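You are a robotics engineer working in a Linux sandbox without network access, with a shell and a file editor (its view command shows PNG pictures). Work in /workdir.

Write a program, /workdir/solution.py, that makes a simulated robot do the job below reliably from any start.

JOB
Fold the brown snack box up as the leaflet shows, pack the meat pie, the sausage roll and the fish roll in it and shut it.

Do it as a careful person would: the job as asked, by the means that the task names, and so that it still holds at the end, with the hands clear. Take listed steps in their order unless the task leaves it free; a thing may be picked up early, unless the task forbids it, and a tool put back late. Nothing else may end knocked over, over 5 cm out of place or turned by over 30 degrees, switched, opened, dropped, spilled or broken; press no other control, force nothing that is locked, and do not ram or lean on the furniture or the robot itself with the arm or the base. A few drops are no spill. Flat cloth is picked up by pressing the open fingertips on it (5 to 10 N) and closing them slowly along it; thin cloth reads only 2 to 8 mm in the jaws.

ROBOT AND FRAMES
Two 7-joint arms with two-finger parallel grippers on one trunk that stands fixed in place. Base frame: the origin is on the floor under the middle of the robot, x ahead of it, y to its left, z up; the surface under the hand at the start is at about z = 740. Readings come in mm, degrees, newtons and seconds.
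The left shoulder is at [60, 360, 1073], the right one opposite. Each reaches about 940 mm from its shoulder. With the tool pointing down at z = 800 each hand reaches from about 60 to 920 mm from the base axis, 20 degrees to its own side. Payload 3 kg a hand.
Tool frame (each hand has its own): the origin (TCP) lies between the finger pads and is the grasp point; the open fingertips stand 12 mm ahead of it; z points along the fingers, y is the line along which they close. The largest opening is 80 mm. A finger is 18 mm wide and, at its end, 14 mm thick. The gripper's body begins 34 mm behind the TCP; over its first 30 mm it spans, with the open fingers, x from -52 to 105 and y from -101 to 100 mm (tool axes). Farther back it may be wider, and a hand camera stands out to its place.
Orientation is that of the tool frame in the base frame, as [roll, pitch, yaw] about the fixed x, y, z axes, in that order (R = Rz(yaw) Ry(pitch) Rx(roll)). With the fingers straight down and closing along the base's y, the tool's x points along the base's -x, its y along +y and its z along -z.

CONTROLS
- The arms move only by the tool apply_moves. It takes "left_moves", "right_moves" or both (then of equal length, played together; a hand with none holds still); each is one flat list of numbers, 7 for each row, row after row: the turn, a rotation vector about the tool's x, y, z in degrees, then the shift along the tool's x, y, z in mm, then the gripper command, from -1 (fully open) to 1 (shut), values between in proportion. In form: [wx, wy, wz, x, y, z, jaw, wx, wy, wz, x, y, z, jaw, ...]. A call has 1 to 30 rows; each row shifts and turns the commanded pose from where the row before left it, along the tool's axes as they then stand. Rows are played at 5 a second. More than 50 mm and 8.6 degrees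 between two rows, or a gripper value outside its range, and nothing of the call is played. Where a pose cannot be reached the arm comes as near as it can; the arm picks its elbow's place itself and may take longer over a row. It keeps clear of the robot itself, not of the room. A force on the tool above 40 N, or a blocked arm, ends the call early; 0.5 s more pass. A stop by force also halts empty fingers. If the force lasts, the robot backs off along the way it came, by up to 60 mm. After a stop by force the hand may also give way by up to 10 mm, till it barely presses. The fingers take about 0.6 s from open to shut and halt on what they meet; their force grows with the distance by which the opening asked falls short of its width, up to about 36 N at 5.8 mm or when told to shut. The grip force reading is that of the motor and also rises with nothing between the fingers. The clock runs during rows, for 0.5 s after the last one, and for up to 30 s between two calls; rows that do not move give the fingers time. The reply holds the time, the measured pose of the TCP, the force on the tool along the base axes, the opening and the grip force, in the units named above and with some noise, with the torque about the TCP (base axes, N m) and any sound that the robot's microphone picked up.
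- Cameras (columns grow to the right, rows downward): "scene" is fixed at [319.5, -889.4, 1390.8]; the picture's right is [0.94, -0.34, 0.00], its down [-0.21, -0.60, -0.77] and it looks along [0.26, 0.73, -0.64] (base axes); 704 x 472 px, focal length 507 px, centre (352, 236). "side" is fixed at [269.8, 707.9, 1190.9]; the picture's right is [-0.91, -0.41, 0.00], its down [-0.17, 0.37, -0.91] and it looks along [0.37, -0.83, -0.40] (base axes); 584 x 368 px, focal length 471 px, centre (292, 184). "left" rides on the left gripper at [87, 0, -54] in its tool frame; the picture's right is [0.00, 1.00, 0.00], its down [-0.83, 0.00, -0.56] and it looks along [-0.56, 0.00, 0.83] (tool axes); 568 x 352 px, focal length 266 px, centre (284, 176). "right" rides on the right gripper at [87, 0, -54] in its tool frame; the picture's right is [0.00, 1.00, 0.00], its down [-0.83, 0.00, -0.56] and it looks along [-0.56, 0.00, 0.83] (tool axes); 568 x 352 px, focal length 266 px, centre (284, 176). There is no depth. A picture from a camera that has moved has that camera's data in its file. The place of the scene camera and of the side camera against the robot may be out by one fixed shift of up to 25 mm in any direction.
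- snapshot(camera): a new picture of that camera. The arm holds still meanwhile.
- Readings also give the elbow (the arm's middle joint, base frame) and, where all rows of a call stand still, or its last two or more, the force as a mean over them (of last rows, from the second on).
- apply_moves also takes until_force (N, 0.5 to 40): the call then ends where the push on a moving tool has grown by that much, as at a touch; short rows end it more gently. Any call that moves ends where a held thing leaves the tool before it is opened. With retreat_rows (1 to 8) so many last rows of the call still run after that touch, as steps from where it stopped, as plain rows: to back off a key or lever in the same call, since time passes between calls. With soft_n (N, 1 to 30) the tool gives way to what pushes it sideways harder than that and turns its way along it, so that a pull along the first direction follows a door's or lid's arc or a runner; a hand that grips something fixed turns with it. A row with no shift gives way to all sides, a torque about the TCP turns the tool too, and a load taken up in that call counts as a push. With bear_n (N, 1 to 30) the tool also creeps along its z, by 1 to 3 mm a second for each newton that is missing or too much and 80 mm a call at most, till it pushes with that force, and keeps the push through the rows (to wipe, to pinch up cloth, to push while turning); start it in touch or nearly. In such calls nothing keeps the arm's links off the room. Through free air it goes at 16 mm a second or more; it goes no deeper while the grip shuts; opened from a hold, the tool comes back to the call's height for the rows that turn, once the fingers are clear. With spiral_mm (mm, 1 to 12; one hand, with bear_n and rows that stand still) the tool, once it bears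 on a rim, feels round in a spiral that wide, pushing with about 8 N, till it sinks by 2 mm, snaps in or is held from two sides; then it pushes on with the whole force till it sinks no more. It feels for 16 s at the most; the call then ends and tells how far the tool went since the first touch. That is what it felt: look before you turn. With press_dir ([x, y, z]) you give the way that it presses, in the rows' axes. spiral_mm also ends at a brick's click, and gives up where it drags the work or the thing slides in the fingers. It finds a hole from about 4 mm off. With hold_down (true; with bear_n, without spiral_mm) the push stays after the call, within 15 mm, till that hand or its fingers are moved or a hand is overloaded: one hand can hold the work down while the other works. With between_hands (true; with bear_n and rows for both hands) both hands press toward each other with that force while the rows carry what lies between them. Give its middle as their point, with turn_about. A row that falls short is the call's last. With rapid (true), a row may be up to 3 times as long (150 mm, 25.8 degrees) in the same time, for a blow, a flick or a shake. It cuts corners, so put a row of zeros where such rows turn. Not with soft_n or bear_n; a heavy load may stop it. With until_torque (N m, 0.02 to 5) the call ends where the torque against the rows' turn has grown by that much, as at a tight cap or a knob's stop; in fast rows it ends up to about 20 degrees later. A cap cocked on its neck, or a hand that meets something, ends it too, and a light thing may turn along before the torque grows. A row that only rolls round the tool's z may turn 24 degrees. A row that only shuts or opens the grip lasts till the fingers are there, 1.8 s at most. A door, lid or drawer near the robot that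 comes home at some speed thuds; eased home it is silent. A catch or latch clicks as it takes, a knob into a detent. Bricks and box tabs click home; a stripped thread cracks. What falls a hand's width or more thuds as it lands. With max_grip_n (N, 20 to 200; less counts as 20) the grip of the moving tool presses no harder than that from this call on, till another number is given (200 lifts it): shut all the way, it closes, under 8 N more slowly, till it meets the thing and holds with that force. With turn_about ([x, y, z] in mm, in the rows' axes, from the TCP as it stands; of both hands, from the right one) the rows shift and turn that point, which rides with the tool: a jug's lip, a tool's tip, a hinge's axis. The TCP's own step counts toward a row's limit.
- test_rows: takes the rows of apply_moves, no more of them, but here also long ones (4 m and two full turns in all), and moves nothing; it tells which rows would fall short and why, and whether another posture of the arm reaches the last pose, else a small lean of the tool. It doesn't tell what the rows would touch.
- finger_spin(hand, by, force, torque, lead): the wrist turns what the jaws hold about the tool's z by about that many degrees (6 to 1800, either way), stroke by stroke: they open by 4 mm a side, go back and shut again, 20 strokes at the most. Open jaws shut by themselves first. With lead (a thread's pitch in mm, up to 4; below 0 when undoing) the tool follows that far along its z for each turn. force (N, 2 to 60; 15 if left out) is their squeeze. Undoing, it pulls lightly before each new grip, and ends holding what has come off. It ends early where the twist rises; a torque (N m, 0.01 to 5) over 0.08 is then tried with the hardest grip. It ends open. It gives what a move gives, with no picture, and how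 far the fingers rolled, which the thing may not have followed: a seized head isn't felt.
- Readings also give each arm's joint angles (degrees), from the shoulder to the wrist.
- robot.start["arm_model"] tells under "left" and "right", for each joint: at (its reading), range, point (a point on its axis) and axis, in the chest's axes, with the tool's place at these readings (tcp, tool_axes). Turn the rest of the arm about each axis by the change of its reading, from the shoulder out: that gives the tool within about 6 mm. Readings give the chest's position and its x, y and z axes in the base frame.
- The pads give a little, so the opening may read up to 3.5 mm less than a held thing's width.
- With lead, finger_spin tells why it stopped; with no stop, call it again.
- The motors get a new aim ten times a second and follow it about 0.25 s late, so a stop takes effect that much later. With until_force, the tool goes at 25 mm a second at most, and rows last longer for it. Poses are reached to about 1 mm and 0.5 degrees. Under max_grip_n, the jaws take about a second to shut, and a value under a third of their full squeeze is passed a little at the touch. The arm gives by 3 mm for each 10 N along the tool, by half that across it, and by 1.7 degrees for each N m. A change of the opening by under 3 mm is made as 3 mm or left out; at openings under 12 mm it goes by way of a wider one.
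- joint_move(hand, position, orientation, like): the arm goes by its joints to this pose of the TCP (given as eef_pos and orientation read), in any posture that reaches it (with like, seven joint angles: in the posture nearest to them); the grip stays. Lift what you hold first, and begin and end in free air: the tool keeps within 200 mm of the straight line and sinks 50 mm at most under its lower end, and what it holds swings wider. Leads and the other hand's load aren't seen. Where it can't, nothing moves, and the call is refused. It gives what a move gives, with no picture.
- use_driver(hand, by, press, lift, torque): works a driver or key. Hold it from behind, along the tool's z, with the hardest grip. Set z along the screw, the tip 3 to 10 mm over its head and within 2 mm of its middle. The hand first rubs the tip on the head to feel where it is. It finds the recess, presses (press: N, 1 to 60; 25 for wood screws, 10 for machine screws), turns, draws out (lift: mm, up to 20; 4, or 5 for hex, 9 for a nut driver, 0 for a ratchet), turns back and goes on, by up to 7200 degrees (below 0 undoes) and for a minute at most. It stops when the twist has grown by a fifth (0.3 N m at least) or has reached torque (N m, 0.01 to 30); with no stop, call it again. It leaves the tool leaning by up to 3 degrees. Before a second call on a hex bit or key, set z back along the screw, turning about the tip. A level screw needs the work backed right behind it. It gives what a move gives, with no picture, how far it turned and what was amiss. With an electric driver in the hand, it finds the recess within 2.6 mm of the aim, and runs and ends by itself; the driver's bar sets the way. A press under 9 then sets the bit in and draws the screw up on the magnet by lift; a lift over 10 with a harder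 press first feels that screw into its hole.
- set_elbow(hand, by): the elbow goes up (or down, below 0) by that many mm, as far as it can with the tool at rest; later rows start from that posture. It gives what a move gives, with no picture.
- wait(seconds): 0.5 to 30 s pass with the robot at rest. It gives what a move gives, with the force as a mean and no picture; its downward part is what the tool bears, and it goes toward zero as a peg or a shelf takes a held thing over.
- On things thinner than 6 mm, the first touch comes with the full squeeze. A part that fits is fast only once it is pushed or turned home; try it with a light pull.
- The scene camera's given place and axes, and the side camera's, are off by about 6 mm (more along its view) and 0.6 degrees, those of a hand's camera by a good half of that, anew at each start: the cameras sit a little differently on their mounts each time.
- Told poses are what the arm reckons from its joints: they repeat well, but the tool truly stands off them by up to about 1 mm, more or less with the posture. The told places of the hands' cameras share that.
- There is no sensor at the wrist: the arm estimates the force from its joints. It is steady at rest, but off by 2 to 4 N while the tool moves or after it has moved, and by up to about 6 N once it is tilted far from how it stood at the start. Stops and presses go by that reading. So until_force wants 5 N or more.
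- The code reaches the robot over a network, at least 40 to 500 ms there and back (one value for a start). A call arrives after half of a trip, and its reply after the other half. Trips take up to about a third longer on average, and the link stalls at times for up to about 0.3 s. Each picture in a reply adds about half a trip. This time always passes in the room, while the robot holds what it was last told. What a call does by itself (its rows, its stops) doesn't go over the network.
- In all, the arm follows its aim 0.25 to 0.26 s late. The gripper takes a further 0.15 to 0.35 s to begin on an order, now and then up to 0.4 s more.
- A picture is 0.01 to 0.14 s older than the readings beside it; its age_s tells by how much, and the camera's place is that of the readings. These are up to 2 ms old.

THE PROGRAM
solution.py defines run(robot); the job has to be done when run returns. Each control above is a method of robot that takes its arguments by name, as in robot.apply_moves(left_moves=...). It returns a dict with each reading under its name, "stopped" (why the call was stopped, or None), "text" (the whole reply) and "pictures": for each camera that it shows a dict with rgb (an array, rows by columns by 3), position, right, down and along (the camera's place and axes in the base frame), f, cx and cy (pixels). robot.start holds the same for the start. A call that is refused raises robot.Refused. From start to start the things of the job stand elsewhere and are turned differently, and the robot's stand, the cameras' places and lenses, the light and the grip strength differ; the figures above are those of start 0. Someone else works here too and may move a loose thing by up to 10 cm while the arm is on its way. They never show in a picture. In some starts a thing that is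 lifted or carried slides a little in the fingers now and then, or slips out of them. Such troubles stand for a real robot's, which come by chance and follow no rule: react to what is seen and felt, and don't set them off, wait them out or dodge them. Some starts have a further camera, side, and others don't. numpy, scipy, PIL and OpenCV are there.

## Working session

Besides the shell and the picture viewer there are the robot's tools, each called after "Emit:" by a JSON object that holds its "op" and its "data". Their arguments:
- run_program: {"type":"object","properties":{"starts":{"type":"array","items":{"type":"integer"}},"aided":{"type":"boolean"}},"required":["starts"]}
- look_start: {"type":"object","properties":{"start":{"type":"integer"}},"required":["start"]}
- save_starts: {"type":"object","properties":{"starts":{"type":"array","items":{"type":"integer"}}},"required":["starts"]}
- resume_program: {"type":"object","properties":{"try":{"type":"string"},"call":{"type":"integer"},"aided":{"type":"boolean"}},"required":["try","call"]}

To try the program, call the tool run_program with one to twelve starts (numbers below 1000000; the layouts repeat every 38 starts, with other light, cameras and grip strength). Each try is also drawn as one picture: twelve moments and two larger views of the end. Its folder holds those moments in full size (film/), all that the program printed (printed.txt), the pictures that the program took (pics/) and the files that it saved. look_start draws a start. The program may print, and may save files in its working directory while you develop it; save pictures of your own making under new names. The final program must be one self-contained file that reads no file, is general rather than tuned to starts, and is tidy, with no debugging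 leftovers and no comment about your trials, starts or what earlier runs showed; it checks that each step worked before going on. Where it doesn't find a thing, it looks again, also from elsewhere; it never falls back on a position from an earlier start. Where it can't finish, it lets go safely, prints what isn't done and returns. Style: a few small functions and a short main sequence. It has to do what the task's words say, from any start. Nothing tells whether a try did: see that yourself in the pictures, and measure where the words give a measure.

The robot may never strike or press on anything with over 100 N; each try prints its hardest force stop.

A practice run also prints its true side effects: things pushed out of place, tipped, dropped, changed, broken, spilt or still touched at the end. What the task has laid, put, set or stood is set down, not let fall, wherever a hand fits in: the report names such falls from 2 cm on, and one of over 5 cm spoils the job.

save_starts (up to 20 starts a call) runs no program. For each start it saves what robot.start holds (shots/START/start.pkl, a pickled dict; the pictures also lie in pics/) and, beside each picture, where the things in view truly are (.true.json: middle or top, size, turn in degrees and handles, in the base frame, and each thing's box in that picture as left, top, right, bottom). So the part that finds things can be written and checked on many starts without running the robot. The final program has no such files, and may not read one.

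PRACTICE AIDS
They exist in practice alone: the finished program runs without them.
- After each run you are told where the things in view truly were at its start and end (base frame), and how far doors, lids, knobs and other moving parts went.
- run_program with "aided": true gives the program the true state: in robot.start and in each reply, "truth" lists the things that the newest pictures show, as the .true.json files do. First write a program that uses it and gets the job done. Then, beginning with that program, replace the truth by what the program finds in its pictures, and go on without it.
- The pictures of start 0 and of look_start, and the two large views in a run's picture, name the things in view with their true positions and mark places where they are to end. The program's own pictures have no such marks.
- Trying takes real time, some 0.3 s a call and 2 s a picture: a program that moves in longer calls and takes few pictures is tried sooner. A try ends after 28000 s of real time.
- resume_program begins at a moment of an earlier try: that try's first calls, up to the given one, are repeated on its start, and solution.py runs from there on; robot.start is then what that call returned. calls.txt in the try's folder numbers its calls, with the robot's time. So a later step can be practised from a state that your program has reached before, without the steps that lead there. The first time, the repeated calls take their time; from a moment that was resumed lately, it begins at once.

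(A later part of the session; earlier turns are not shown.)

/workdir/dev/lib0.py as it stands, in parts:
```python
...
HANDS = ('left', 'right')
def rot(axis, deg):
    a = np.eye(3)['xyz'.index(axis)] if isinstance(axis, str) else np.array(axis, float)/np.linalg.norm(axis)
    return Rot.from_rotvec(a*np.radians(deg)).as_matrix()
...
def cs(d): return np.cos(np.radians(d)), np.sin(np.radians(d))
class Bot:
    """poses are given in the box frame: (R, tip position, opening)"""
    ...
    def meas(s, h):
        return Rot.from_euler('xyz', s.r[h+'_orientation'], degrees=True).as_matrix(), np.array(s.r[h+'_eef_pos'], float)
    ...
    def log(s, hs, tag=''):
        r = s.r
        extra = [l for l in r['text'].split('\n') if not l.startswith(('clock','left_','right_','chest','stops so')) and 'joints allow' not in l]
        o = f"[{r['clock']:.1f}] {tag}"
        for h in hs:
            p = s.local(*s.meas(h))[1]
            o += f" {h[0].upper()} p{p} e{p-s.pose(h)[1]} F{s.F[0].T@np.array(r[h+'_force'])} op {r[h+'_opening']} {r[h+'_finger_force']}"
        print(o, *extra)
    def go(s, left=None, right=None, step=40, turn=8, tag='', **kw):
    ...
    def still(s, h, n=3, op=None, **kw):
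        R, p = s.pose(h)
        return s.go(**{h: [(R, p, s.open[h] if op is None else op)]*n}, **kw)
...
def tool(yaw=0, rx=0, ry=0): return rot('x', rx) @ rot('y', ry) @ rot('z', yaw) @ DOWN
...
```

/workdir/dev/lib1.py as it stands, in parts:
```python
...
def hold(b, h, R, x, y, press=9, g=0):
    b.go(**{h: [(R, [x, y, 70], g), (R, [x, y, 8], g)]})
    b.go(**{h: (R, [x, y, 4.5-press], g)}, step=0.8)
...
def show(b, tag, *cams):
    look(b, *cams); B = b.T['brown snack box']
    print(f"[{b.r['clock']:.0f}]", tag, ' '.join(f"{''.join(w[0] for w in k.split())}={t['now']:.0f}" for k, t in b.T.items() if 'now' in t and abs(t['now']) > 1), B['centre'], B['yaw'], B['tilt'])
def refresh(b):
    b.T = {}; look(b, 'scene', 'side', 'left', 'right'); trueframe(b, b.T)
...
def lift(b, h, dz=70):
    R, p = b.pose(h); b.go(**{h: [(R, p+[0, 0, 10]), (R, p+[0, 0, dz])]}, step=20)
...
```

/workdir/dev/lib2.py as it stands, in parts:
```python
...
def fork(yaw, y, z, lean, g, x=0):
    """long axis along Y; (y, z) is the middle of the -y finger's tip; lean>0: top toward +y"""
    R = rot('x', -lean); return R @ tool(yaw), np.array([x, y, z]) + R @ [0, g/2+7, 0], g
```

View /workdir/start0/pics/000_scene.png

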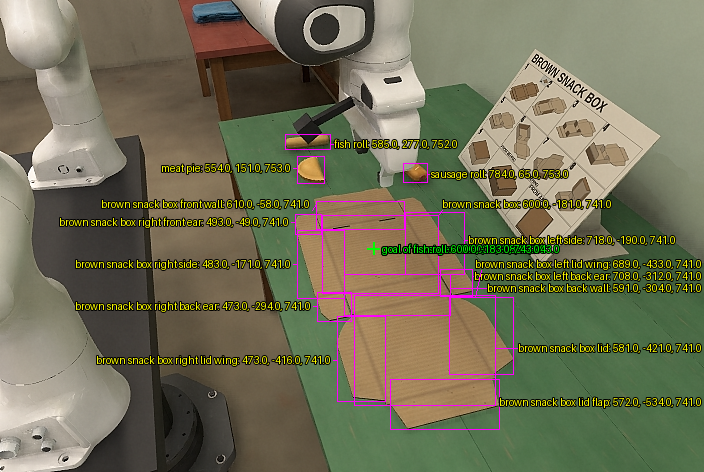

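```bash
cd /workdir; sed -n 88,125p runs/033_start18/calls.txt | tr '\n' ';'
cat >> dev/lib2.py <<'EOF'

def jaws(yaw, y, z, lean, g, x=0):
    """long axis along Y; (y, z) is the inner tip corner of the +y finger; lean>0: top toward +y"""
    R = rot('x', -lean); return R @ tool(yaw), np.array([x, y, z]) + R @ [0, -g/2, 0], g
def chain(al, ph, d, n=0):
    """point on the inner wall, d from its hinge, n off its outer face"""
    h3 = min(ph, max(ph/2, 80)) if ph < 160 else ph/2
    p = np.array([96.5, 1.35]) + 53*np.array(cs(al)) + 6.8*np.array(cs(al+ph-h3)) + d*np.array(cs(al+ph))
    return p + n*np.array(cs(al+ph-90))
EOF
cat > dev/e14.py <<'EOF'
def roll(b):
    b.go(left=[fork(0, 235, 70, 5, 0)], right=(tool(90), [0, -170, 100], 0))
    hold(b, 'right', tool(90), 0, -170, press=9)
    b.go(left=[fork(0, 225, 5, 5, 0)])
    b.go(left=[fork(0, 156.3+53*cs(a)[0]+5, max(5, 53*cs(a)[1]-10), 5, 0) for a in range(15, 75, 5)], step=5); show(b, 'a', 'scene', 'left'); b.log(HANDS)
    def P(ph):
        y, z = chain(0, ph, 38, 1.35); return fork(0, y+7, z, 5, 0)
    for lo, hi in ((80, 110), (110, 135), (135, 161)):
        b.go(left=[P(a) for a in range(lo, hi, 5)], step=5); show(b, f'b{hi}', 'scene', 'left'); b.log(['left'])
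    b.still('left', 15)
    b.go(left=[P(a) for a in range(150, 80, -10)]+[fork(0, 175, 85, 0, 0)], step=12); show(b, 'rest', 'scene', 'left')
    def G(al, ph, g=0, up=0):
        y, z = chain(al, ph, 44); R = rot('x', (al+ph-90)*0.66)
        return R @ tool(0), np.array([0, y, z]) + R @ [0, 0, up-8], g
    b.go(left=[G(0, 90, 40, 50), G(0, 90, 40)])
    b.go(left=[G(0, 90)]*4+[G(88*t, 90-33*t) for t in np.linspace(0, 1, 25)[1:]]); b.still('left', 15); show(b, 'up', 'scene', 'left'); b.log(HANDS)
    b.go(left=[G(88-34*t, 57+30*t) for t in np.linspace(0, 1, 9)[1:]]+[G(54, 87, 30)]*3+[G(54, 87, 30, 45)]); show(b, 'rest', 'scene', 'left')
    b.go(left=[jaws(0, 150, 110, 20, 80), jaws(0, 150, 80, 35, 80), jaws(0, 140, 26, 35, 80)])
    for p in ((120, 30, 35, 80), (108, 36, 35, 80), (99, 39, 35, 80), (99, 39, 35, 60), (99, 39, 35, 42), (99, 38, 22, 36), (99, 36, 10, 32), (99, 30, 0, 27), (99, 22, 0, 22), (99, 20, 0, 14), (98, 20, 0, 7)):
        b.go(left=[jaws(0, *p)], step=4, turn=4); show(b, str(p), 'scene', 'left'); b.log(['left'])
    b.still('left', 5, op=0); b.log(['left']); show(b, 'shut', 'scene', 'left')
    b.still('left', 4, op=30); lift(b, 'left', 80)
    lift(b, 'right', 100); refresh(b); show(b, 'end')
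def run(robot):
    b = Bot(robot); refresh(b)
    roll(b)
EOF
cat dev/lib0.py dev/lib1.py dev/lib2.py dev/e14.py > solution.py
```

```text
88 172.3 s snapshot;89 176.1 s apply_moves;90 176.2 s snapshot;91 176.4 s snapshot;92 179.2 s apply_moves;93 185.1 s apply_moves;94 188.7 s apply_moves;95 188.8 s snapshot;96 189.0 s snapshot;97 192.7 s apply_moves;98 192.8 s snapshot;99 192.9 s snapshot;100 194.8 s apply_moves;101 194.9 s snapshot;102 195.1 s snapshot;103 195.3 s snapshot;104 195.5 s snapshot;105 198.6 s apply_moves;106 199.8 s apply_moves;107 202.2 s apply_moves;108 203.5 s apply_moves;109 205.5 s apply_moves;110 212.1 s apply_moves;111 213.2 s apply_moves;112 213.3 s snapshot;113 213.4 s snapshot;114 219.2 s apply_moves;115 220.6 s apply_moves;116 220.7 s snapshot;117 220.8 s snapshot;118 221.0 s snapshot;119 221.2 s snapshot;120 224.3 s apply_moves;121 225.5 s apply_moves;122 229.3 s apply_moves;123 230.5 s apply_moves;124 234.6 s apply_moves;125 234.7 s snapshot;
```

Emit:
{"op": "resume_program", "data": {"try": "033_start18", "call": 119, "aided": true}}

```text
start 18: the program ran to its end; ended at 256 s after 26 calls; force stops 0; side effects: snack box inner is still touched; snack box lid is still touched; picture: runs/034_start18/film.png
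truly, at the start (base frame, mm): brown snack box middle [546.0, -108.0, 741.0], turned 180.0 degrees; meat pie middle [449.0, 214.0, 753.0], turned 61.0 degrees; brown snack box inside top [546.0, -110.0, 743.0], turned 180.0 degrees; sausage roll middle [597.0, 192.0, 753.0], turned 77.0 degrees; fish roll middle [654.0, 291.0, 752.0], turned 3.0 degrees; brown snack box right side middle [428.0, -107.0, 741.0], turned to 0.0 degrees (shut 90.0, open 0.0); brown snack box front wall middle [547.0, 15.0, 741.0], turned to -0.0 degrees (shut 90.0, open 0.0); brown snack box right front ear middle [429.0, 15.0, 741.0], turned to -0.0 degrees (shut 90.0, open 0.0); brown snack box back wall middle [545.0, -231.0, 741.0], turned to -0.0 degrees (shut 90.0, open 0.0); brown snack box inner wall middle [547.0, 75.0, 741.0], turned to -0.0 degrees (shut 90.0, open 0.0); brown snack box wall top middle [547.0, 45.0, 741.0], turned to -0.0 degrees (shut 90.0, open 0.0); brown snack box left side middle [664.0, -109.0, 741.0], turned to 0.0 degrees (shut 90.0, open 0.0); brown snack box right back ear middle [427.0, -230.0, 741.0], turned to 0.0 degrees (shut 90.0, open 0.0); brown snack box left front ear middle [665.0, 14.0, 741.0], turned to -0.0 degrees (shut 90.0, open 0.0); brown snack box left back ear middle [663.0, -231.0, 741.0], turned to 0.0 degrees (shut 90.0, open 0.0); brown snack box lid middle [544.0, -349.0, 741.0], turned to 0.0 degrees (shut 90.0, open 0.0)
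truly, at the end (base frame, mm): brown snack box middle [491.0, -112.0, 741.0], turned -179.0 degrees; meat pie middle [449.0, 214.0, 753.0], turned 61.0 degrees; brown snack box inside top [491.0, -114.0, 743.0], turned -179.0 degrees; sausage roll middle [597.0, 192.0, 753.0], turned 77.0 degrees; fish roll middle [654.0, 291.0, 752.0], turned 3.0 degrees; brown snack box inner wall middle [490.0, -20.0, 818.0], turned to 57.6 degrees (shut 90.0, open 0.0); brown snack box back wall middle [493.0, -236.0, 741.0], turned to -0.1 degrees (shut 90.0, open 0.0); brown snack box wall top middle [489.0, -2.0, 796.0], turned to 0.5 degrees (shut 90.0, open 0.0); brown snack box lid middle [495.0, -354.0, 741.0], turned to 0.1 degrees (shut 90.0, open 0.0); brown snack box front wall middle [489.0, -10.0, 767.0], turned to 76.3 degrees (shut 90.0, open 0.0); brown snack box right front ear middle [424.0, -19.0, 771.0], turned to 87.3 degrees (shut 90.0, open 0.0); brown snack box left front ear middle [556.0, -17.0, 772.0], turned to 87.0 degrees (shut 90.0, open 0.0); brown snack box right back ear middle [427.0, -211.0, 771.0], turned to 81.1 degrees (shut 90.0, open 0.0); brown snack box left back ear middle [559.0, -210.0, 772.0], turned to 79.9 degrees (shut 90.0, open 0.0); brown snack box right lid wing middle [388.0, -359.0, 742.0], turned to 0.3 degrees (shut 90.0, open 0.0); brown snack box left lid wing middle [603.0, -355.0, 742.0], turned to 1.2 degrees (shut 90.0, open 0.0)
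truly, parts that move: brown snack box right side turns from 90 (shut) to 0 (open) degrees: 0 at the start, 0 to 90.6 on the way, 87.1 at the end; brown snack box front wall turns from 90 (shut) to 0 (open) degrees: -0 at the start, -3.3 to 76.3 on the way, 76.3 at the end; brown snack box right front ear turns from 90 (shut) to 0 (open) degrees: -0 at the start, -19 to 143.9 on the way, 87.3 at the end; brown snack box back wall turns from 90 (shut) to 0 (open) degrees: -0 at the start, -2.8 to 0.1 on the way, -0.1 at the end; brown snack box inner wall turns from 90 (shut) to 0 (open) degrees: -0 at the start, -0 to 144.8 on the way, 57.6 at the end; brown snack box wall top turns from 90 (shut) to 0 (open) degrees: -0 at the start, -5.1 to 12.4 on the way, 0.5 at the end; brown snack box left side turns from 90 (shut) to 0 (open) degrees: 0 at the start, 0 to 91.2 on the way, 85.9 at the end; brown snack box right back ear turns from 90 (shut) to 0 (open) degrees: 0 at the start, -19 to 144.3 on the way, 81.1 at the end
frame [ 489.8 -112.1] 1.2
[235] a iw=58 wt=11 rbe=81 rs=87 lfe=80 rfe=81 lbe=80 ls=86 llw=1 [490.0, -112.0, 741.0] -179.0 0
[234.6]  L p[ -0.  187.1  40.9] e[-0.   0.7  1.8] F[1.  6.9 2.1] op 0.0 20.2 R p[  -0.3 -170.3    3.3] e[-0.3 -0.3  7.8] F[-6.3 -2.1 23.5] op 0.0 20.2
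[237] b110 iw=90 wt=11 rbe=81 fw=2 rs=87 lfe=80 rfe=81 lbe=80 ls=86 llw=1 [490.0, -112.0, 741.0] -179.0 0
[237.0]  L p[ -0.3 162.2  41.8] e[-0.3  1.1  1.2] F[-0.3  4.6  0.8] op 0.0 20.3
[239] b135 iw=114 wt=11 rbe=81 fw=4 rs=87 lfe=80 rfe=81 lbe=80 ls=86 llw=1 [490.0, -112.0, 741.0] -179.0 0
[239.0]  L p[ -0.3 145.5  36.5] e[-0.3  1.1  0.6] F[0.7 4.5 1.5] op 0.0 20.5
[241] b161 iw=145 wt=10 rbe=81 fw=4 rs=87 lfe=80 rfe=81 lbe=80 ls=86 llw=1 [490.0, -112.0, 741.0] -179.0 0
[241.2]  L p[  0.2 130.   22.6] e[0.2 0.6 0.9] F[1.4 5.3 3. ] op 0.0 20.1
[248] rest iw=83 wt=1 rbe=81 rs=87 lfe=80 rfe=81 lbe=80 ls=86 llw=1 [490.0, -112.0, 742.0] -179.0 0
[256.0]  L p[-0.1 82.7 85.5] e[0. 0. 0.] F[-2.1  4.9  7.2] op 4.4 25.9 left hand out of reach, approached as far as the arm can: row 26 (row 26: the arm would meet the other arm; short by 5.0 mm and 2.0 degrees)
```

```bash
cd /workdir; cat runs/034_start18/calls.txt | tr '\n' ';'
cat > dev/e15.py <<'EOF'
def roll(b):
    lift(b, 'right', 30)
    hold(b, 'right', tool(90, rx=20), 0, -185, press=6)
    def G(al, ph, g=0, up=0):
        y, z = chain(al, ph, 44); R = rot('x', (al+ph-90)*0.66)
        return R @ tool(0), np.array([0, y, z]) + R @ [0, 0, up-8], g
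    b.go(left=[G(0, 85, 40, 50), G(0, 85, 40)])
    b.go(left=[G(0, 85)]*4+[G(88*t, 85-28*t) for t in np.linspace(0, 1, 25)[1:]]); b.still('left', 15); show(b, 'up', 'scene', 'left'); b.log(HANDS)
    b.go(left=[G(88-34*t, 57+26*t) for t in np.linspace(0, 1, 9)[1:]]+[G(54, 83, 30)]*3+[G(54, 83, 30, 45)]); show(b, 'rest', 'scene', 'left')
    b.go(left=[jaws(0, 150, 110, 20, 80), jaws(0, 150, 80, 35, 80), jaws(0, 140, 26, 35, 80)])
    for p in ((120, 30, 35, 80), (108, 36, 35, 80), (99, 39, 35, 80), (99, 39, 35, 60), (99, 39, 35, 42), (99, 38, 22, 36), (99, 36, 10, 32), (99, 30, 0, 27), (99, 22, 0, 22), (99, 20, 0, 14), (98, 20, 0, 7)):
        b.go(left=[jaws(0, *p)], step=4, turn=4); show(b, str(p), 'side', 'left'); b.log(['left'])
    b.still('left', 5, op=0); b.log(['left']); show(b, 'shut', 'scene', 'left')
    b.still('left', 4, op=30); lift(b, 'left', 80)
    lift(b, 'right', 100); refresh(b); show(b, 'end')
def run(robot):
    b = Bot(robot); refresh(b)
    roll(b)
EOF
cat dev/lib0.py dev/lib1.py dev/lib2.py dev/e15.py > solution.py
```

```text
1 2.8 s apply_moves;2 5.0 s apply_moves;3 6.3 s apply_moves;4 8.3 s apply_moves;5 9.7 s apply_moves;6 9.8 s snapshot;7 10.0 s snapshot;8 10.2 s snapshot;9 10.3 s snapshot;10 17.3 s apply_moves;11 18.5 s apply_moves;12 22.3 s apply_moves;13 23.7 s apply_moves;14 30.8 s apply_moves;15 33.6 s apply_moves;16 38.2 s apply_moves;17 38.3 s snapshot;18 42.0 s apply_moves;19 42.1 s snapshot;20 44.0 s apply_moves;21 44.1 s snapshot;22 44.3 s snapshot;23 44.4 s snapshot;24 44.6 s snapshot;25 46.1 s apply_moves;26 49.4 s joint_move;27 57.8 s joint_move;28 59.3 s apply_moves;29 61.1 s apply_moves;30 62.5 s apply_moves;31 64.5 s apply_moves;32 70.5 s apply_moves;33 70.7 s snapshot;34 70.8 s snapshot;35 75.7 s apply_moves;36 77.9 s apply_moves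;37 78.0 s snapshot;38 78.2 s snapshot;39 78.4 s snapshot;40 78.5 s snapshot;41 81.6 s apply_moves;42 83.0 s apply_moves;43 86.6 s apply_moves;44 87.8 s apply_moves;45 94.5 s apply_moves;46 96.7 s apply_moves;47 101.3 s apply_moves;48 101.4 s snapshot;49 105.1 s apply_moves;50 105.2 s snapshot;51 107.1 s apply_moves;52 107.2 s snapshot;53 107.4 s snapshot;54 107.6 s snapshot;55 107.8 s snapshot;56 110.8 s joint_move;57 113.8 s apply_moves;58 115.3 s apply_moves;59 118.8 s apply_moves;60 120.2 s apply_moves;61 126.2 s apply_moves;62 129.8 s apply_moves;63 130.0 s snapshot;64 130.1 s snapshot;65 133.9 s apply_moves;66 134.0 s snapshot;67 134.2 s snapshot;68 137.1 s apply_moves;69 142.9 s apply_moves;70 146.7 s apply_moves;71 146.8 s snapshot;72 147.0 s snapshot;73 150.7 s apply_moves;74 150.8 s snapshot;75 151.0 s snapshot;76 152.8 s apply_moves;77 152.9 s snapshot;78 153.1 s snapshot;79 153.3 s snapshot;80 153.5 s snapshot;81 156.1 s apply_moves;82 157.4 s apply_moves;83 160.8 s apply_moves;84 162.4 s apply_moves;85 168.4 s apply_moves;86 172.1 s apply_moves;87 172.2 s snapshot;88 172.3 s snapshot;89 176.1 s apply_moves;90 176.2 s snapshot;91 176.4 s snapshot;92 179.2 s apply_moves;93 185.1 s apply_moves;94 188.7 s apply_moves;95 188.8 s snapshot;96 189.0 s snapshot;97 192.7 s apply_moves;98 192.8 s snapshot;99 192.9 s snapshot;100 194.8 s apply_moves;101 194.9 s snapshot;102 195.1 s snapshot;103 195.3 s snapshot;104 195.5 s snapshot;105 198.6 s apply_moves;106 199.8 s apply_moves;107 202.2 s apply_moves;108 203.5 s apply_moves;109 205.5 s apply_moves;110 212.1 s apply_moves;111 213.2 s apply_moves;112 213.3 s snapshot;113 213.4 s snapshot;114 219.2 s apply_moves;115 220.6 s apply_moves;116 220.7 s snapshot;117 220.8 s snapshot;118 221.0 s snapshot;119 221.2 s snapshot;120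 221.4 s snapshot;121 221.5 s snapshot;122 221.7 s snapshot;123 221.9 s snapshot;124 225.0 s apply_moves;125 226.3 s apply_moves;126 230.1 s apply_moves;127 231.2 s apply_moves;128 234.6 s apply_moves;129 234.8 s snapshot;130 234.9 s snapshot;131 237.0 s apply_moves;132 237.2 s snapshot;133 237.3 s snapshot;134 239.0 s apply_moves;135 239.2 s snapshot;136 239.3 s snapshot;137 241.2 s apply_moves;138 241.3 s snapshot;139 241.5 s snapshot;140 245.2 s apply_moves;141 248.2 s apply_moves;142 248.3 s snapshot;143 248.5 s snapshot;144 249.8 s apply_moves;145 256.0 s apply_moves;
```

Emit:
{"op": "resume_program", "data": {"try": "034_start18", "call": 143, "aided": true}}

```text
start 18: the program ran to its end; ended at 252 s after 6 calls; force stops 1, the hardest at 40 N; side effects: snack box lid is still touched; picture: runs/035_start18/film.png
truly, at the start (base frame, mm): brown snack box middle [546.0, -108.0, 741.0], turned 180.0 degrees; meat pie middle [449.0, 214.0, 753.0], turned 61.0 degrees; brown snack box inside top [546.0, -110.0, 743.0], turned 180.0 degrees; sausage roll middle [597.0, 192.0, 753.0], turned 77.0 degrees; fish roll middle [654.0, 291.0, 752.0], turned 3.0 degrees; brown snack box right side middle [428.0, -107.0, 741.0], turned to 0.0 degrees (shut 90.0, open 0.0); brown snack box front wall middle [547.0, 15.0, 741.0], turned to -0.0 degrees (shut 90.0, open 0.0); brown snack box right front ear middle [429.0, 15.0, 741.0], turned to -0.0 degrees (shut 90.0, open 0.0); brown snack box back wall middle [545.0, -231.0, 741.0], turned to -0.0 degrees (shut 90.0, open 0.0); brown snack box inner wall middle [547.0, 75.0, 741.0], turned to -0.0 degrees (shut 90.0, open 0.0); brown snack box wall top middle [547.0, 45.0, 741.0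], turned to -0.0 degrees (shut 90.0, open 0.0); brown snack box left side middle [664.0, -109.0, 741.0], turned to 0.0 degrees (shut 90.0, open 0.0); brown snack box right back ear middle [427.0, -230.0, 741.0], turned to 0.0 degrees (shut 90.0, open 0.0); brown snack box left front ear middle [665.0, 14.0, 741.0], turned to -0.0 degrees (shut 90.0, open 0.0); brown snack box left back ear middle [663.0, -231.0, 741.0], turned to 0.0 degrees (shut 90.0, open 0.0); brown snack box lid middle [544.0, -349.0, 741.0], turned to 0.0 degrees (shut 90.0, open 0.0)
truly, at the end (base frame, mm): brown snack box middle [491.0, -112.0, 742.0], turned -179.0 degrees; meat pie middle [449.0, 214.0, 753.0], turned 61.0 degrees; brown snack box inside top [491.0, -114.0, 743.0], turned -179.0 degrees; sausage roll middle [597.0, 192.0, 753.0], turned 77.0 degrees; fish roll middle [654.0, 291.0, 752.0], turned 3.0 degrees; brown snack box lid middle [496.0, -354.0, 741.0], turned to 0.1 degrees (shut 90.0, open 0.0); brown snack box back wall middle [493.0, -236.0, 742.0], turned to -0.1 degrees (shut 90.0, open 0.0); brown snack box inner wall middle [488.0, 47.0, 768.0], turned to 82.9 degrees (shut 90.0, open 0.0); brown snack box wall top middle [488.0, 41.0, 742.0], turned to 1.4 degrees (shut 90.0, open 0.0); brown snack box right back ear middle [429.0, -211.0, 770.0], turned to 81.1 degrees (shut 90.0, open 0.0); brown snack box front wall middle [488.0, 11.0, 742.0], turned to 0.2 degrees (shut 90.0, open 0.0); brown snack box left back ear middle [557.0, -209.0, 770.0], turned to 79.9 degrees (shut 90.0, open 0.0); brown snack box right lid wing middle [388.0, -359.0, 742.0], turned to 0.7 degrees (shut 90.0, open 0.0); brown snack box left lid wing middle [604.0, -355.0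, 742.0], turned to 1.2 degrees (shut 90.0, open 0.0); brown snack box right front ear middle [425.0, -16.0, 769.0], turned to 81.2 degrees (shut 90.0, open 0.0); brown snack box left front ear middle [553.0, -13.0, 770.0], turned to 80.1 degrees (shut 90.0, open 0.0)
truly, parts that move: brown snack box right side turns from 90 (shut) to 0 (open) degrees: 0 at the start, 0 to 87.1 on the way, 87.1 at the end; brown snack box front wall turns from 90 (shut) to 0 (open) degrees: -0 at the start, -0.9 to 4.5 on the way, 0.2 at the end; brown snack box right front ear turns from 90 (shut) to 0 (open) degrees: -0 at the start, -0 to 81.2 on the way, 81.2 at the end; brown snack box back wall turns from 90 (shut) to 0 (open) degrees: -0 at the start, -0.1 to 0.1 on the way, -0.1 at the end; brown snack box inner wall turns from 90 (shut) to 0 (open) degrees: -0 at the start, -0 to 144.8 on the way, 82.9 at the end; brown snack box wall top turns from 90 (shut) to 0 (open) degrees: -0 at the start, -1.3 to 11.1 on the way, 1.4 at the end; brown snack box left side turns from 90 (shut) to 0 (open) degrees: 0 at the start, 0 to 85.9 on the way, 85.9 at the end; brown snack box right back ear turns from 90 (shut) to 0 (open) degrees: 0 at the start, 0 to 81.1 on the way, 81.1 at the end
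frame [ 490.4 -112.4] 1.0
[252.1]  R p[  -0.6 -184.4    6.7] e[0. 0. 0.] F[ 1.4 -0.6  0.5] op 2.7 2.3 stopped in row 5 (right hand): the force on the tool passed its limit at 40 N (the readings are from after the stop); the commanded pose is now the measured one
```

```bash
cd /workdir; cat >> dev/lib2.py <<'EOF'

def hold(b, h, R, x, y, press=9, g=0):
    d = 9*abs(R[2, 0]) + (14+g/2)*abs(R[2, 1])
    b.go(**{h: [(R, [x, y, 70], g), (R, [x, y, 20+d], g), (R, [x, y, 10+d], g), (R, [x, y, 6+d], g)] + [(R, [x, y, z+d], g) for z in np.arange(5, 4.4-press, -0.8)]})
EOF
cat dev/lib0.py dev/lib1.py dev/lib2.py dev/e15.py > solution.py
```

```text
(no output)
```

Emit:
{"op": "resume_program", "data": {"try": "034_start18", "call": 143, "aided": true}}

```text
start 18: the program ran to its end; ended at 252 s after 6 calls; force stops 1, the hardest at 40 N; side effects: snack box lid is still touched; picture: runs/036_start18/film.png
truly, at the start (base frame, mm): brown snack box middle [546.0, -108.0, 741.0], turned 180.0 degrees; meat pie middle [449.0, 214.0, 753.0], turned 61.0 degrees; brown snack box inside top [546.0, -110.0, 743.0], turned 180.0 degrees; sausage roll middle [597.0, 192.0, 753.0], turned 77.0 degrees; fish roll middle [654.0, 291.0, 752.0], turned 3.0 degrees; brown snack box right side middle [428.0, -107.0, 741.0], turned to 0.0 degrees (shut 90.0, open 0.0); brown snack box front wall middle [547.0, 15.0, 741.0], turned to -0.0 degrees (shut 90.0, open 0.0); brown snack box right front ear middle [429.0, 15.0, 741.0], turned to -0.0 degrees (shut 90.0, open 0.0); brown snack box back wall middle [545.0, -231.0, 741.0], turned to -0.0 degrees (shut 90.0, open 0.0); brown snack box inner wall middle [547.0, 75.0, 741.0], turned to -0.0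 degrees (shut 90.0, open 0.0); brown snack box wall top middle [547.0, 45.0, 741.0], turned to -0.0 degrees (shut 90.0, open 0.0); brown snack box left side middle [664.0, -109.0, 741.0], turned to 0.0 degrees (shut 90.0, open 0.0); brown snack box right back ear middle [427.0, -230.0, 741.0], turned to 0.0 degrees (shut 90.0, open 0.0); brown snack box left front ear middle [665.0, 14.0, 741.0], turned to -0.0 degrees (shut 90.0, open 0.0); brown snack box left back ear middle [663.0, -231.0, 741.0], turned to 0.0 degrees (shut 90.0, open 0.0); brown snack box lid middle [544.0, -349.0, 741.0], turned to 0.0 degrees (shut 90.0, open 0.0)
truly, at the end (base frame, mm): brown snack box middle [493.0, -112.0, 742.0], turned -178.0 degrees; meat pie middle [449.0, 214.0, 753.0], turned 61.0 degrees; brown snack box inside top [493.0, -114.0, 743.0], turned -178.0 degrees; sausage roll middle [597.0, 192.0, 753.0], turned 77.0 degrees; fish roll middle [654.0, 291.0, 752.0], turned 3.0 degrees; brown snack box lid middle [499.0, -353.0, 741.0], turned to 0.0 degrees (shut 90.0, open 0.0); brown snack box back wall middle [496.0, -235.0, 742.0], turned to -0.0 degrees (shut 90.0, open 0.0); brown snack box inner wall middle [489.0, 47.0, 768.0], turned to 82.9 degrees (shut 90.0, open 0.0); brown snack box wall top middle [489.0, 41.0, 742.0], turned to 1.4 degrees (shut 90.0, open 0.0); brown snack box right back ear middle [432.0, -212.0, 769.0], turned to 81.1 degrees (shut 90.0, open 0.0); brown snack box front wall middle [490.0, 11.0, 742.0], turned to 0.2 degrees (shut 90.0, open 0.0); brown snack box left back ear middle [560.0, -209.0, 770.0], turned to 79.9 degrees (shut 90.0, open 0.0); brown snack box right lid wing middle [392.0, -360.0, 742.0], turned to 0.3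 degrees (shut 90.0, open 0.0); brown snack box right front ear middle [427.0, -16.0, 769.0], turned to 81.2 degrees (shut 90.0, open 0.0); brown snack box left lid wing middle [607.0, -354.0, 742.0], turned to 1.2 degrees (shut 90.0, open 0.0); brown snack box left front ear middle [555.0, -12.0, 770.0], turned to 80.1 degrees (shut 90.0, open 0.0)
truly, parts that move: brown snack box right side turns from 90 (shut) to 0 (open) degrees: 0 at the start, 0 to 0 on the way, 0 at the end; brown snack box front wall turns from 90 (shut) to 0 (open) degrees: -0 at the start, -0 to 0.2 on the way, 0.2 at the end; brown snack box right front ear turns from 90 (shut) to 0 (open) degrees: -0 at the start, -0 to 81.2 on the way, 81.2 at the end; brown snack box back wall turns from 90 (shut) to 0 (open) degrees: -0 at the start, -0.1 to -0 on the way, -0 at the end; brown snack box inner wall turns from 90 (shut) to 0 (open) degrees: -0 at the start, -0 to 82.9 on the way, 82.9 at the end; brown snack box wall top turns from 90 (shut) to 0 (open) degrees: -0 at the start, -0 to 1.4 on the way, 1.4 at the end; brown snack box left side turns from 90 (shut) to 0 (open) degrees: 0 at the start, 0 to 0 on the way, 0 at the end; brown snack box right back ear turns from 90 (shut) to 0 (open) degrees: 0 at the start, 0 to 81.1 on the way, 81.1 at the end
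frame [ 490.4 -112.4] 1.0
[252.4]  R p[  -0.2 -184.6    7. ] e[0. 0. 0.] F[ 1.3 -0.4  0.1] op 9.9 1.6 stopped in row 8 (right hand): the force on the tool passed its limit at 40 N (the readings are from after the stop); the commanded pose is now the measured one
```

```bash
cd /workdir; ls runs/036_start18 runs/036_start18/film runs/036_start18/pics | head -50; cat runs/036_start18/calls.txt | tail -8; cat dev/handprof.py | head -40
```

```text
runs/036_start18:
calls.txt
film
film.png
pics
printed.txt
solution.py

runs/036_start18/film:
00_248s.png
01_248s.png
02_248s.png
03_249s.png
04_249s.png
05_249s.png
06_249s.png
07_249s.png
08_249s.png
09_252s.png
10_252s.png
11_252s.png

runs/036_start18/pics:
179_left.json
179_left.png
180_scene.json
180_scene.png
181_side.json
181_side.png
182_left.json
182_left.png
183_right.json
183_right.png
142 248.3 s snapshot
143 248.5 s snapshot
144 248.7 s snapshot
145 248.8 s snapshot
146 249.0 s snapshot
147 249.2 s snapshot
148 250.3 s apply_moves
149 252.4 s apply_moves
import sys; sys.path.insert(0,'dev')
from ortho import *
def view(n,tcp,res=0.3):
    c=load(f'runs/004_start0/pics/{n}_right')
    c['position']=np.array(c['position'])+14*np.array(c['along'])
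    Z,X=np.meshgrid(np.arange(200,-30,-res),np.arange(-125,125,res),indexing='ij')
    P=np.stack([tcp[0]+X,np.full_like(X,tcp[1]),tcp[2]+Z],-1)
    uv=project(c,P).astype(np.float32)-0.5
    im=cv2.remap(c['rgb'],uv[...,0],uv[...,1],cv2.INTER_CUBIC).copy()
    for z in range(-20,200,20):
        r=int((200-z)/res); cv2.line(im,(0,r),(im.shape[1],r),(255,255,0),1); cv2.putText(im,str(z),(2,r-2),0,0.45,(255,0,0))
    for x in range(-120,125,20):
        r=int((x+125)/res); cv2.line(im,(r,0),(r,im.shape[0]),(255,255,0),1); cv2.putText(im,str(x),(r+1,14),0,0.4,(255,0,0))
    return im
Image.fromarray(np.hstack([view('005',(559.7,199.8,949.5)),view('007',(560,200.5,949.9))])).save('dev/t.png')
```

View /workdir/runs/036_start18/film.png

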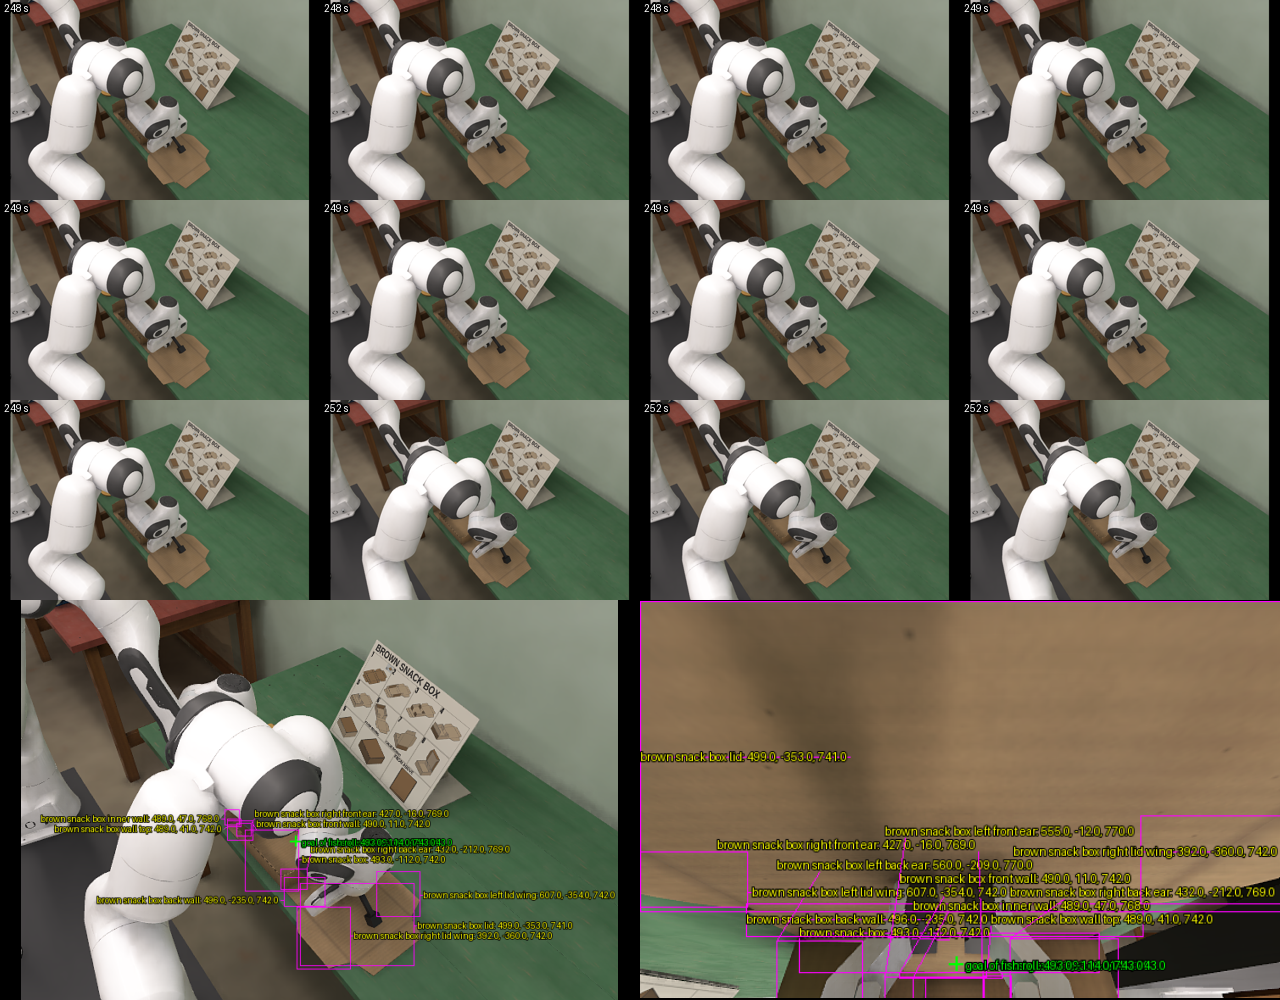

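```bash
cd /workdir; cat >> dev/lib2.py <<'EOF'

def hold(b, h, R, x, y, press=9, g=0):
    d = 9*abs(R[2, 0]) + (14+g/2)*abs(R[2, 1])
    b.go(**{h: [(R, [x, y, 70], g), (R, [x, y, 30+d], g), (R, [x, y, 15+d], g)]}); b.log([h], 'above')
    b.go(**{h: [(R, [x, y, z+d], g) for z in (11, 8, 6)]}); b.log([h], 'near')
    b.go(**{h: [(R, [x, y, z+d], g) for z in np.arange(5, 4.4-press, -0.8)]}); b.log([h], 'held')
EOF
cat dev/lib0.py dev/lib1.py dev/lib2.py dev/e15.py > solution.py
```

```text
(no output)
```

Emit:
{"op": "resume_program", "data": {"try": "034_start18", "call": 143, "aided": true}}

```text
start 18: the program ran to its end; ended at 263 s after 10 calls; force stops 1, the hardest at 42 N; side effects: snack box inner is still touched; snack box lid is still touched; picture: runs/037_start18/film.png
truly, at the start (base frame, mm): brown snack box middle [546.0, -108.0, 741.0], turned 180.0 degrees; meat pie middle [449.0, 214.0, 753.0], turned 61.0 degrees; brown snack box inside top [546.0, -110.0, 743.0], turned 180.0 degrees; sausage roll middle [597.0, 192.0, 753.0], turned 77.0 degrees; fish roll middle [654.0, 291.0, 752.0], turned 3.0 degrees; brown snack box right side middle [428.0, -107.0, 741.0], turned to 0.0 degrees (shut 90.0, open 0.0); brown snack box front wall middle [547.0, 15.0, 741.0], turned to -0.0 degrees (shut 90.0, open 0.0); brown snack box right front ear middle [429.0, 15.0, 741.0], turned to -0.0 degrees (shut 90.0, open 0.0); brown snack box back wall middle [545.0, -231.0, 741.0], turned to -0.0 degrees (shut 90.0, open 0.0); brown snack box inner wall middle [547.0, 75.0, 741.0], turned to -0.0 degrees (shut 90.0, open 0.0); brown snack box wall top middle [547.0, 45.0, 741.0], turned to -0.0 degrees (shut 90.0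, open 0.0); brown snack box left side middle [664.0, -109.0, 741.0], turned to 0.0 degrees (shut 90.0, open 0.0); brown snack box right back ear middle [427.0, -230.0, 741.0], turned to 0.0 degrees (shut 90.0, open 0.0); brown snack box left front ear middle [665.0, 14.0, 741.0], turned to -0.0 degrees (shut 90.0, open 0.0); brown snack box left back ear middle [663.0, -231.0, 741.0], turned to 0.0 degrees (shut 90.0, open 0.0); brown snack box lid middle [544.0, -349.0, 741.0], turned to 0.0 degrees (shut 90.0, open 0.0)
truly, at the end (base frame, mm): brown snack box middle [493.0, -143.0, 743.0], turned -179.0 degrees; meat pie middle [449.0, 214.0, 753.0], turned 61.0 degrees; brown snack box inside top [493.0, -144.0, 745.0], turned -179.0 degrees; sausage roll middle [597.0, 192.0, 753.0], turned 77.0 degrees; fish roll middle [654.0, 291.0, 752.0], turned 3.0 degrees; brown snack box inner wall middle [491.0, -28.0, 816.0], turned to 68.2 degrees (shut 90.0, open 0.0); brown snack box back wall middle [495.0, -266.0, 742.0], turned to 1.0 degrees (shut 90.0, open 0.0); brown snack box wall top middle [490.0, -15.0, 792.0], turned to 0.6 degrees (shut 90.0, open 0.0); brown snack box front wall middle [491.0, -31.0, 767.0], turned to 55.3 degrees (shut 90.0, open 0.0); brown snack box lid middle [498.0, -384.0, 741.0], turned to 0.1 degrees (shut 90.0, open 0.0); brown snack box right front ear middle [426.0, -48.0, 774.0], turned to 83.4 degrees (shut 90.0, open 0.0); brown snack box left front ear middle [557.0, -45.0, 775.0], turned to 82.4 degrees (shut 90.0, open 0.0); brown snack box right back ear middle [429.0, -242.0, 771.0], turned to 81.0 degrees (shut 90.0, open 0.0); brown snack box left back ear middle [561.0, -240.0, 772.0], turned to 79.9 degrees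 (shut 90.0, open 0.0); brown snack box right lid wing middle [390.0, -390.0, 742.0], turned to 0.4 degrees (shut 90.0, open 0.0); brown snack box left lid wing middle [606.0, -385.0, 742.0], turned to 1.3 degrees (shut 90.0, open 0.0)
truly, parts that move: brown snack box right side turns from 90 (shut) to 0 (open) degrees: 0 at the start, 0 to 83.9 on the way, 83.9 at the end; brown snack box front wall turns from 90 (shut) to 0 (open) degrees: -0 at the start, -0 to 55.3 on the way, 55.3 at the end; brown snack box right front ear turns from 90 (shut) to 0 (open) degrees: -0 at the start, -0 to 83.4 on the way, 83.4 at the end; brown snack box back wall turns from 90 (shut) to 0 (open) degrees: -0 at the start, -0.1 to 1 on the way, 1 at the end; brown snack box inner wall turns from 90 (shut) to 0 (open) degrees: -0 at the start, -0 to 82.9 on the way, 68.2 at the end; brown snack box wall top turns from 90 (shut) to 0 (open) degrees: -0 at the start, -0 to 1.4 on the way, 0.6 at the end; brown snack box left side turns from 90 (shut) to 0 (open) degrees: 0 at the start, 0 to 0 on the way, 0 at the end; brown snack box right back ear turns from 90 (shut) to 0 (open) degrees: 0 at the start, 0 to 81.1 on the way, 81 at the end
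frame [ 490.4 -112.4] 1.0
[251.9] above R p[  -0.3 -184.8    9.6] e[-0.3  0.2 -8.5] F[ 1.9 -1.3  0.2] op 0.0 21.1
[253.1] near R p[   0.  -184.4    6.2] e[ 0.   0.6 -2.9] F[-3.6 -0.4 16.7] op 0.0 20.7
[255.6] held R p[   0.  -184.4    5.9] e[0.  0.6 4.2] F[-8.7  1.  37. ] op 0.0 20.8
[263.4]  L p[ 1.5 77.9 84.8] e[0. 0. 0.] F[0.5 0.1 0.3] op 2.6 25.8 left hand out of reach, approached as far as the arm can: row 27 (row 27: the arm would meet the other arm; short by 4.0 mm and 1.0 degrees) the left wrist leant on something, up to 8 N stopped in row 28 (right hand): the force on the tool passed its limit at 42 N (the readings are from after the stop); the commanded pose is now the measured one
```

```bash
cd /workdir; cat >> dev/lib2.py <<'EOF'

def hold(b, h, R, x, y, press=9, g=0):
    d = 9*abs(R[2, 0]) + (14+g/2)*abs(R[2, 1])
    b.go(**{h: [(R, [x, y, 70], g), (R, [x, y, 30+d], g), (R, [x, y, 15+d], g)]+[(R, [x, y, z+d], g) for z in (10, 7)]+[(R, [x, y, z+d], g) for z in np.arange(5, 4.4-press, -0.8)]}); b.log([h], 'held')
def sync(b, h, dz=30):
    lift(b, h, dz); b.cmd[h] = b.meas(h)
EOF
cat > dev/e15.py <<'EOF'
def roll(b):
    sync(b, 'right')
    hold(b, 'right', tool(90, rx=10), 0, -215, press=8)
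    def G(al, ph, g=0, up=0):
        y, z = chain(al, ph, 44); R = rot('x', (al+ph-90)*0.55)
        return R @ tool(0), np.array([0, y, z]) + R @ [0, 0, up-8], g
    b.go(left=[G(0, 85, 40, 50), G(0, 85, 40)])
    b.go(left=[G(0, 85)]*4+[G(70*t, 85-17*t) for t in np.linspace(0, 1, 21)[1:]]); b.still('left', 15); show(b, 'up', 'scene', 'left'); b.log(HANDS)
    b.go(left=[G(70-30*t, 68+15*t) for t in np.linspace(0, 1, 7)[1:]]+[G(40, 83, 30)]*3+[G(40, 83, 30, 45)]); show(b, 'rest', 'scene', 'left')
    b.go(left=[jaws(0, 165, 100, 20, 80), jaws(0, 165, 60, 35, 80), jaws(0, 150, 22, 35, 80)])
    for p in ((120, 30, 35, 80), (108, 36, 35, 80), (99, 39, 35, 80), (99, 39, 35, 60), (99, 39, 35, 42), (99, 38, 22, 36), (99, 36, 10, 32), (99, 30, 0, 27), (99, 22, 0, 22), (99, 20, 0, 14), (98, 20, 0, 7)):
        b.go(left=[jaws(0, *p)], step=4, turn=4); show(b, str(p), 'side', 'left'); b.log(['left'])
    b.still('left', 5, op=0); b.log(['left']); show(b, 'shut', 'scene', 'left')
    b.still('left', 4, op=30); lift(b, 'left', 80)
    lift(b, 'right', 100); refresh(b); show(b, 'end')
def run(robot):
    b = Bot(robot); refresh(b)
    roll(b)
EOF
cat dev/lib0.py dev/lib1.py dev/lib2.py dev/e15.py > solution.py
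```

```text
(no output)
```

Emit:
{"op": "resume_program", "data": {"try": "034_start18", "call": 143, "aided": true}}

```text
start 18: the program ran to its end; ended at 282 s after 31 calls; force stops 1, the hardest at 40 N; side effects: snack box front is still touched; snack box lid is still touched; snack box inner is still touched; picture: runs/038_start18/film.png
truly, at the start (base frame, mm): brown snack box middle [546.0, -108.0, 741.0], turned 180.0 degrees; meat pie middle [449.0, 214.0, 753.0], turned 61.0 degrees; brown snack box inside top [546.0, -110.0, 743.0], turned 180.0 degrees; sausage roll middle [597.0, 192.0, 753.0], turned 77.0 degrees; fish roll middle [654.0, 291.0, 752.0], turned 3.0 degrees; brown snack box right side middle [428.0, -107.0, 741.0], turned to 0.0 degrees (shut 90.0, open 0.0); brown snack box front wall middle [547.0, 15.0, 741.0], turned to -0.0 degrees (shut 90.0, open 0.0); brown snack box right front ear middle [429.0, 15.0, 741.0], turned to -0.0 degrees (shut 90.0, open 0.0); brown snack box back wall middle [545.0, -231.0, 741.0], turned to -0.0 degrees (shut 90.0, open 0.0); brown snack box inner wall middle [547.0, 75.0, 741.0], turned to -0.0 degrees (shut 90.0, open 0.0); brown snack box wall top middle [547.0, 45.0, 741.0], turned to -0.0 degrees (shut 90.0, open 0.0); brown snack box left side middle [664.0, -109.0, 741.0], turned to 0.0 degrees (shut 90.0, open 0.0); brown snack box right back ear middle [427.0, -230.0, 741.0], turned to 0.0 degrees (shut 90.0, open 0.0); brown snack box left front ear middle [665.0, 14.0, 741.0], turned to -0.0 degrees (shut 90.0, open 0.0); brown snack box left back ear middle [663.0, -231.0, 741.0], turned to 0.0 degrees (shut 90.0, open 0.0); brown snack box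 lid middle [544.0, -349.0, 741.0], turned to 0.0 degrees (shut 90.0, open 0.0)
truly, at the end (base frame, mm): brown snack box middle [490.0, -132.0, 753.0], turned -179.0 degrees; meat pie middle [449.0, 214.0, 753.0], turned 61.0 degrees; brown snack box inside top [490.0, -134.0, 755.0], turned -179.0 degrees; brown snack box front wall middle [489.0, -17.0, 782.0], turned to 41.7 degrees (shut 90.0, open 0.0); brown snack box inner wall middle [489.0, -17.0, 821.0], turned to 98.1 degrees (shut 90.0, open 0.0); brown snack box wall top middle [488.0, 3.0, 804.0], turned to 1.1 degrees (shut 90.0, open 0.0); brown snack box lid middle [494.0, -372.0, 742.0], turned to 2.5 degrees (shut 90.0, open 0.0); brown snack box left front ear middle [556.0, -35.0, 793.0], turned to 78.0 degrees (shut 90.0, open 0.0); brown snack box right front ear middle [423.0, -39.0, 793.0], turned to 82.3 degrees (shut 90.0, open 0.0); brown snack box back wall middle [492.0, -254.0, 743.0], turned to 3.1 degrees (shut 90.0, open 0.0); brown snack box left lid wing middle [602.0, -374.0, 742.0], turned to 1.2 degrees (shut 90.0, open 0.0); brown snack box left back ear middle [559.0, -231.0, 774.0], turned to 79.9 degrees (shut 90.0, open 0.0); brown snack box right lid wing middle [387.0, -378.0, 742.0], turned to 0.4 degrees (shut 90.0, open 0.0); brown snack box right back ear middle [426.0, -233.0, 774.0], turned to 81.0 degrees (shut 90.0, open 0.0); brown snack box left side middle [586.0, -133.0, 779.0], turned to 81.5 degrees (shut 90.0, open 0.0); brown snack box right side middle [395.0, -136.0, 780.0], turned to 82.1 degrees (shut 90.0, open 0.0)
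truly, parts that move: brown snack box right side turns from 90 (shut) to 0 (open) degrees: 0 at the start, 0 to 84 on the way, 82.1 at the end; brown snack box front wall turns from 90 (shut) to 0 (open) degrees: -0 at the start, -0 to 70.1 on the way, 41.7 at the end; brown snack box right front ear turns from 90 (shut) to 0 (open) degrees: -0 at the start, -0 to 86.1 on the way, 82.3 at the end; brown snack box back wall turns from 90 (shut) to 0 (open) degrees: -0 at the start, -0.1 to 4.4 on the way, 3.1 at the end; brown snack box inner wall turns from 90 (shut) to 0 (open) degrees: -0 at the start, -0 to 99.7 on the way, 98.1 at the end; brown snack box wall top turns from 90 (shut) to 0 (open) degrees: -0 at the start, -0 to 1.4 on the way, 1.1 at the end; brown snack box left side turns from 90 (shut) to 0 (open) degrees: 0 at the start, 0 to 82.2 on the way, 81.5 at the end; brown snack box right back ear turns from 90 (shut) to 0 (open) degrees: 0 at the start, 0 to 81.1 on the way, 81 at the end
frame [ 490.4 -112.4] 1.0
[254.3] held R p[   1.3 -214.6    4.9] e[1.3 0.4 6.3] F[-4.7 -0.7 16.4] op 0.0 21.1
[265] up iw=62 rbe=81 lbe=80 fw=69 rfe=86 lfe=86 llw=1 [492.0, -114.0, 741.0] -179.0 0
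[265.2]  L p[ 0.9 90.2 83.3] e[0.9 2.4 3.4] F[-0.2  6.7  8.5] op 5.3 25.4 R p[   2.6 -216.6    4.9] e[ 2.6 -1.6  6.3] F[-1.4 -5.  15.2] op 0.0 20.2
[269] rest iw=77 rbe=81 lbe=80 fw=37 rfe=82 lfe=82 llw=1 [492.0, -114.0, 742.0] -179.0 0
[274] (120, 30, 35, 80) iw=77 rbe=81 lbe=80 fw=48 rfe=82 lfe=82 llw=1 rs=84 [492.0, -114.0, 743.0] -179.0 1
[273.7]  L p[-0.5 87.7 52.4] e[-0.5  0.5 -0.5] F[ 0.4  3.1 -0.4] op 79.9 0.4
[276] (108, 36, 35, 80) bw=3 iw=77 rbe=81 lbe=80 fw=56 rfe=83 lfe=82 llw=1 rs=83 ls=82 [492.0, -114.0, 748.0] -179.0 3
[275.5]  L p[ 0.6 76.5 58.8] e[ 0.6  1.3 -0.1] F[ 1.6  5.6 -0.9] op 80.1 0.2
[277] (99, 39, 35, 80) bw=4 iw=77 rbe=81 lbe=80 fw=69 rfe=86 lfe=85 llw=1 rs=82 ls=81 [492.0, -115.0, 749.0] -179.0 4
[277.1]  L p[ 1.  69.  61.8] e[ 1.   2.7 -0.1] F[1.7 8.1 0.1] op 80.1 0.5
[279] (99, 39, 35, 60) bw=4 iw=88 rbe=81 lbe=80 fw=70 rfe=86 lfe=85 llw=1 rs=82 ls=81 [492.0, -115.0, 749.0] -179.0 4
[278.7]  L p[ 0.9 76.6 56.8] e[0.9 2.2 0.6] F[2.5 4.3 0.1] op 61.2 2.9
[280] (99, 39, 35, 42) bw=4 iw=100 rbe=81 lbe=80 fw=56 rfe=82 lfe=82 llw=1 rs=82 ls=81 [492.0, -116.0, 750.0] -179.0 5
[280.2]  L p[ 1.6 86.9 50.8] e[ 1.6  5.1 -0.3] F[ 2.1 11.2  0.6] op 43.9 9.6
[281.6]  L p[ 0.2 84.4 50. ] e[0. 0. 0.] F[ 0.6 -0.6 -1.3] op 34.3 1.0 stopped in row 3 (right hand): the force on the tool passed its limit at 40 N (the readings are from after the stop); the commanded pose is now the measured one
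```

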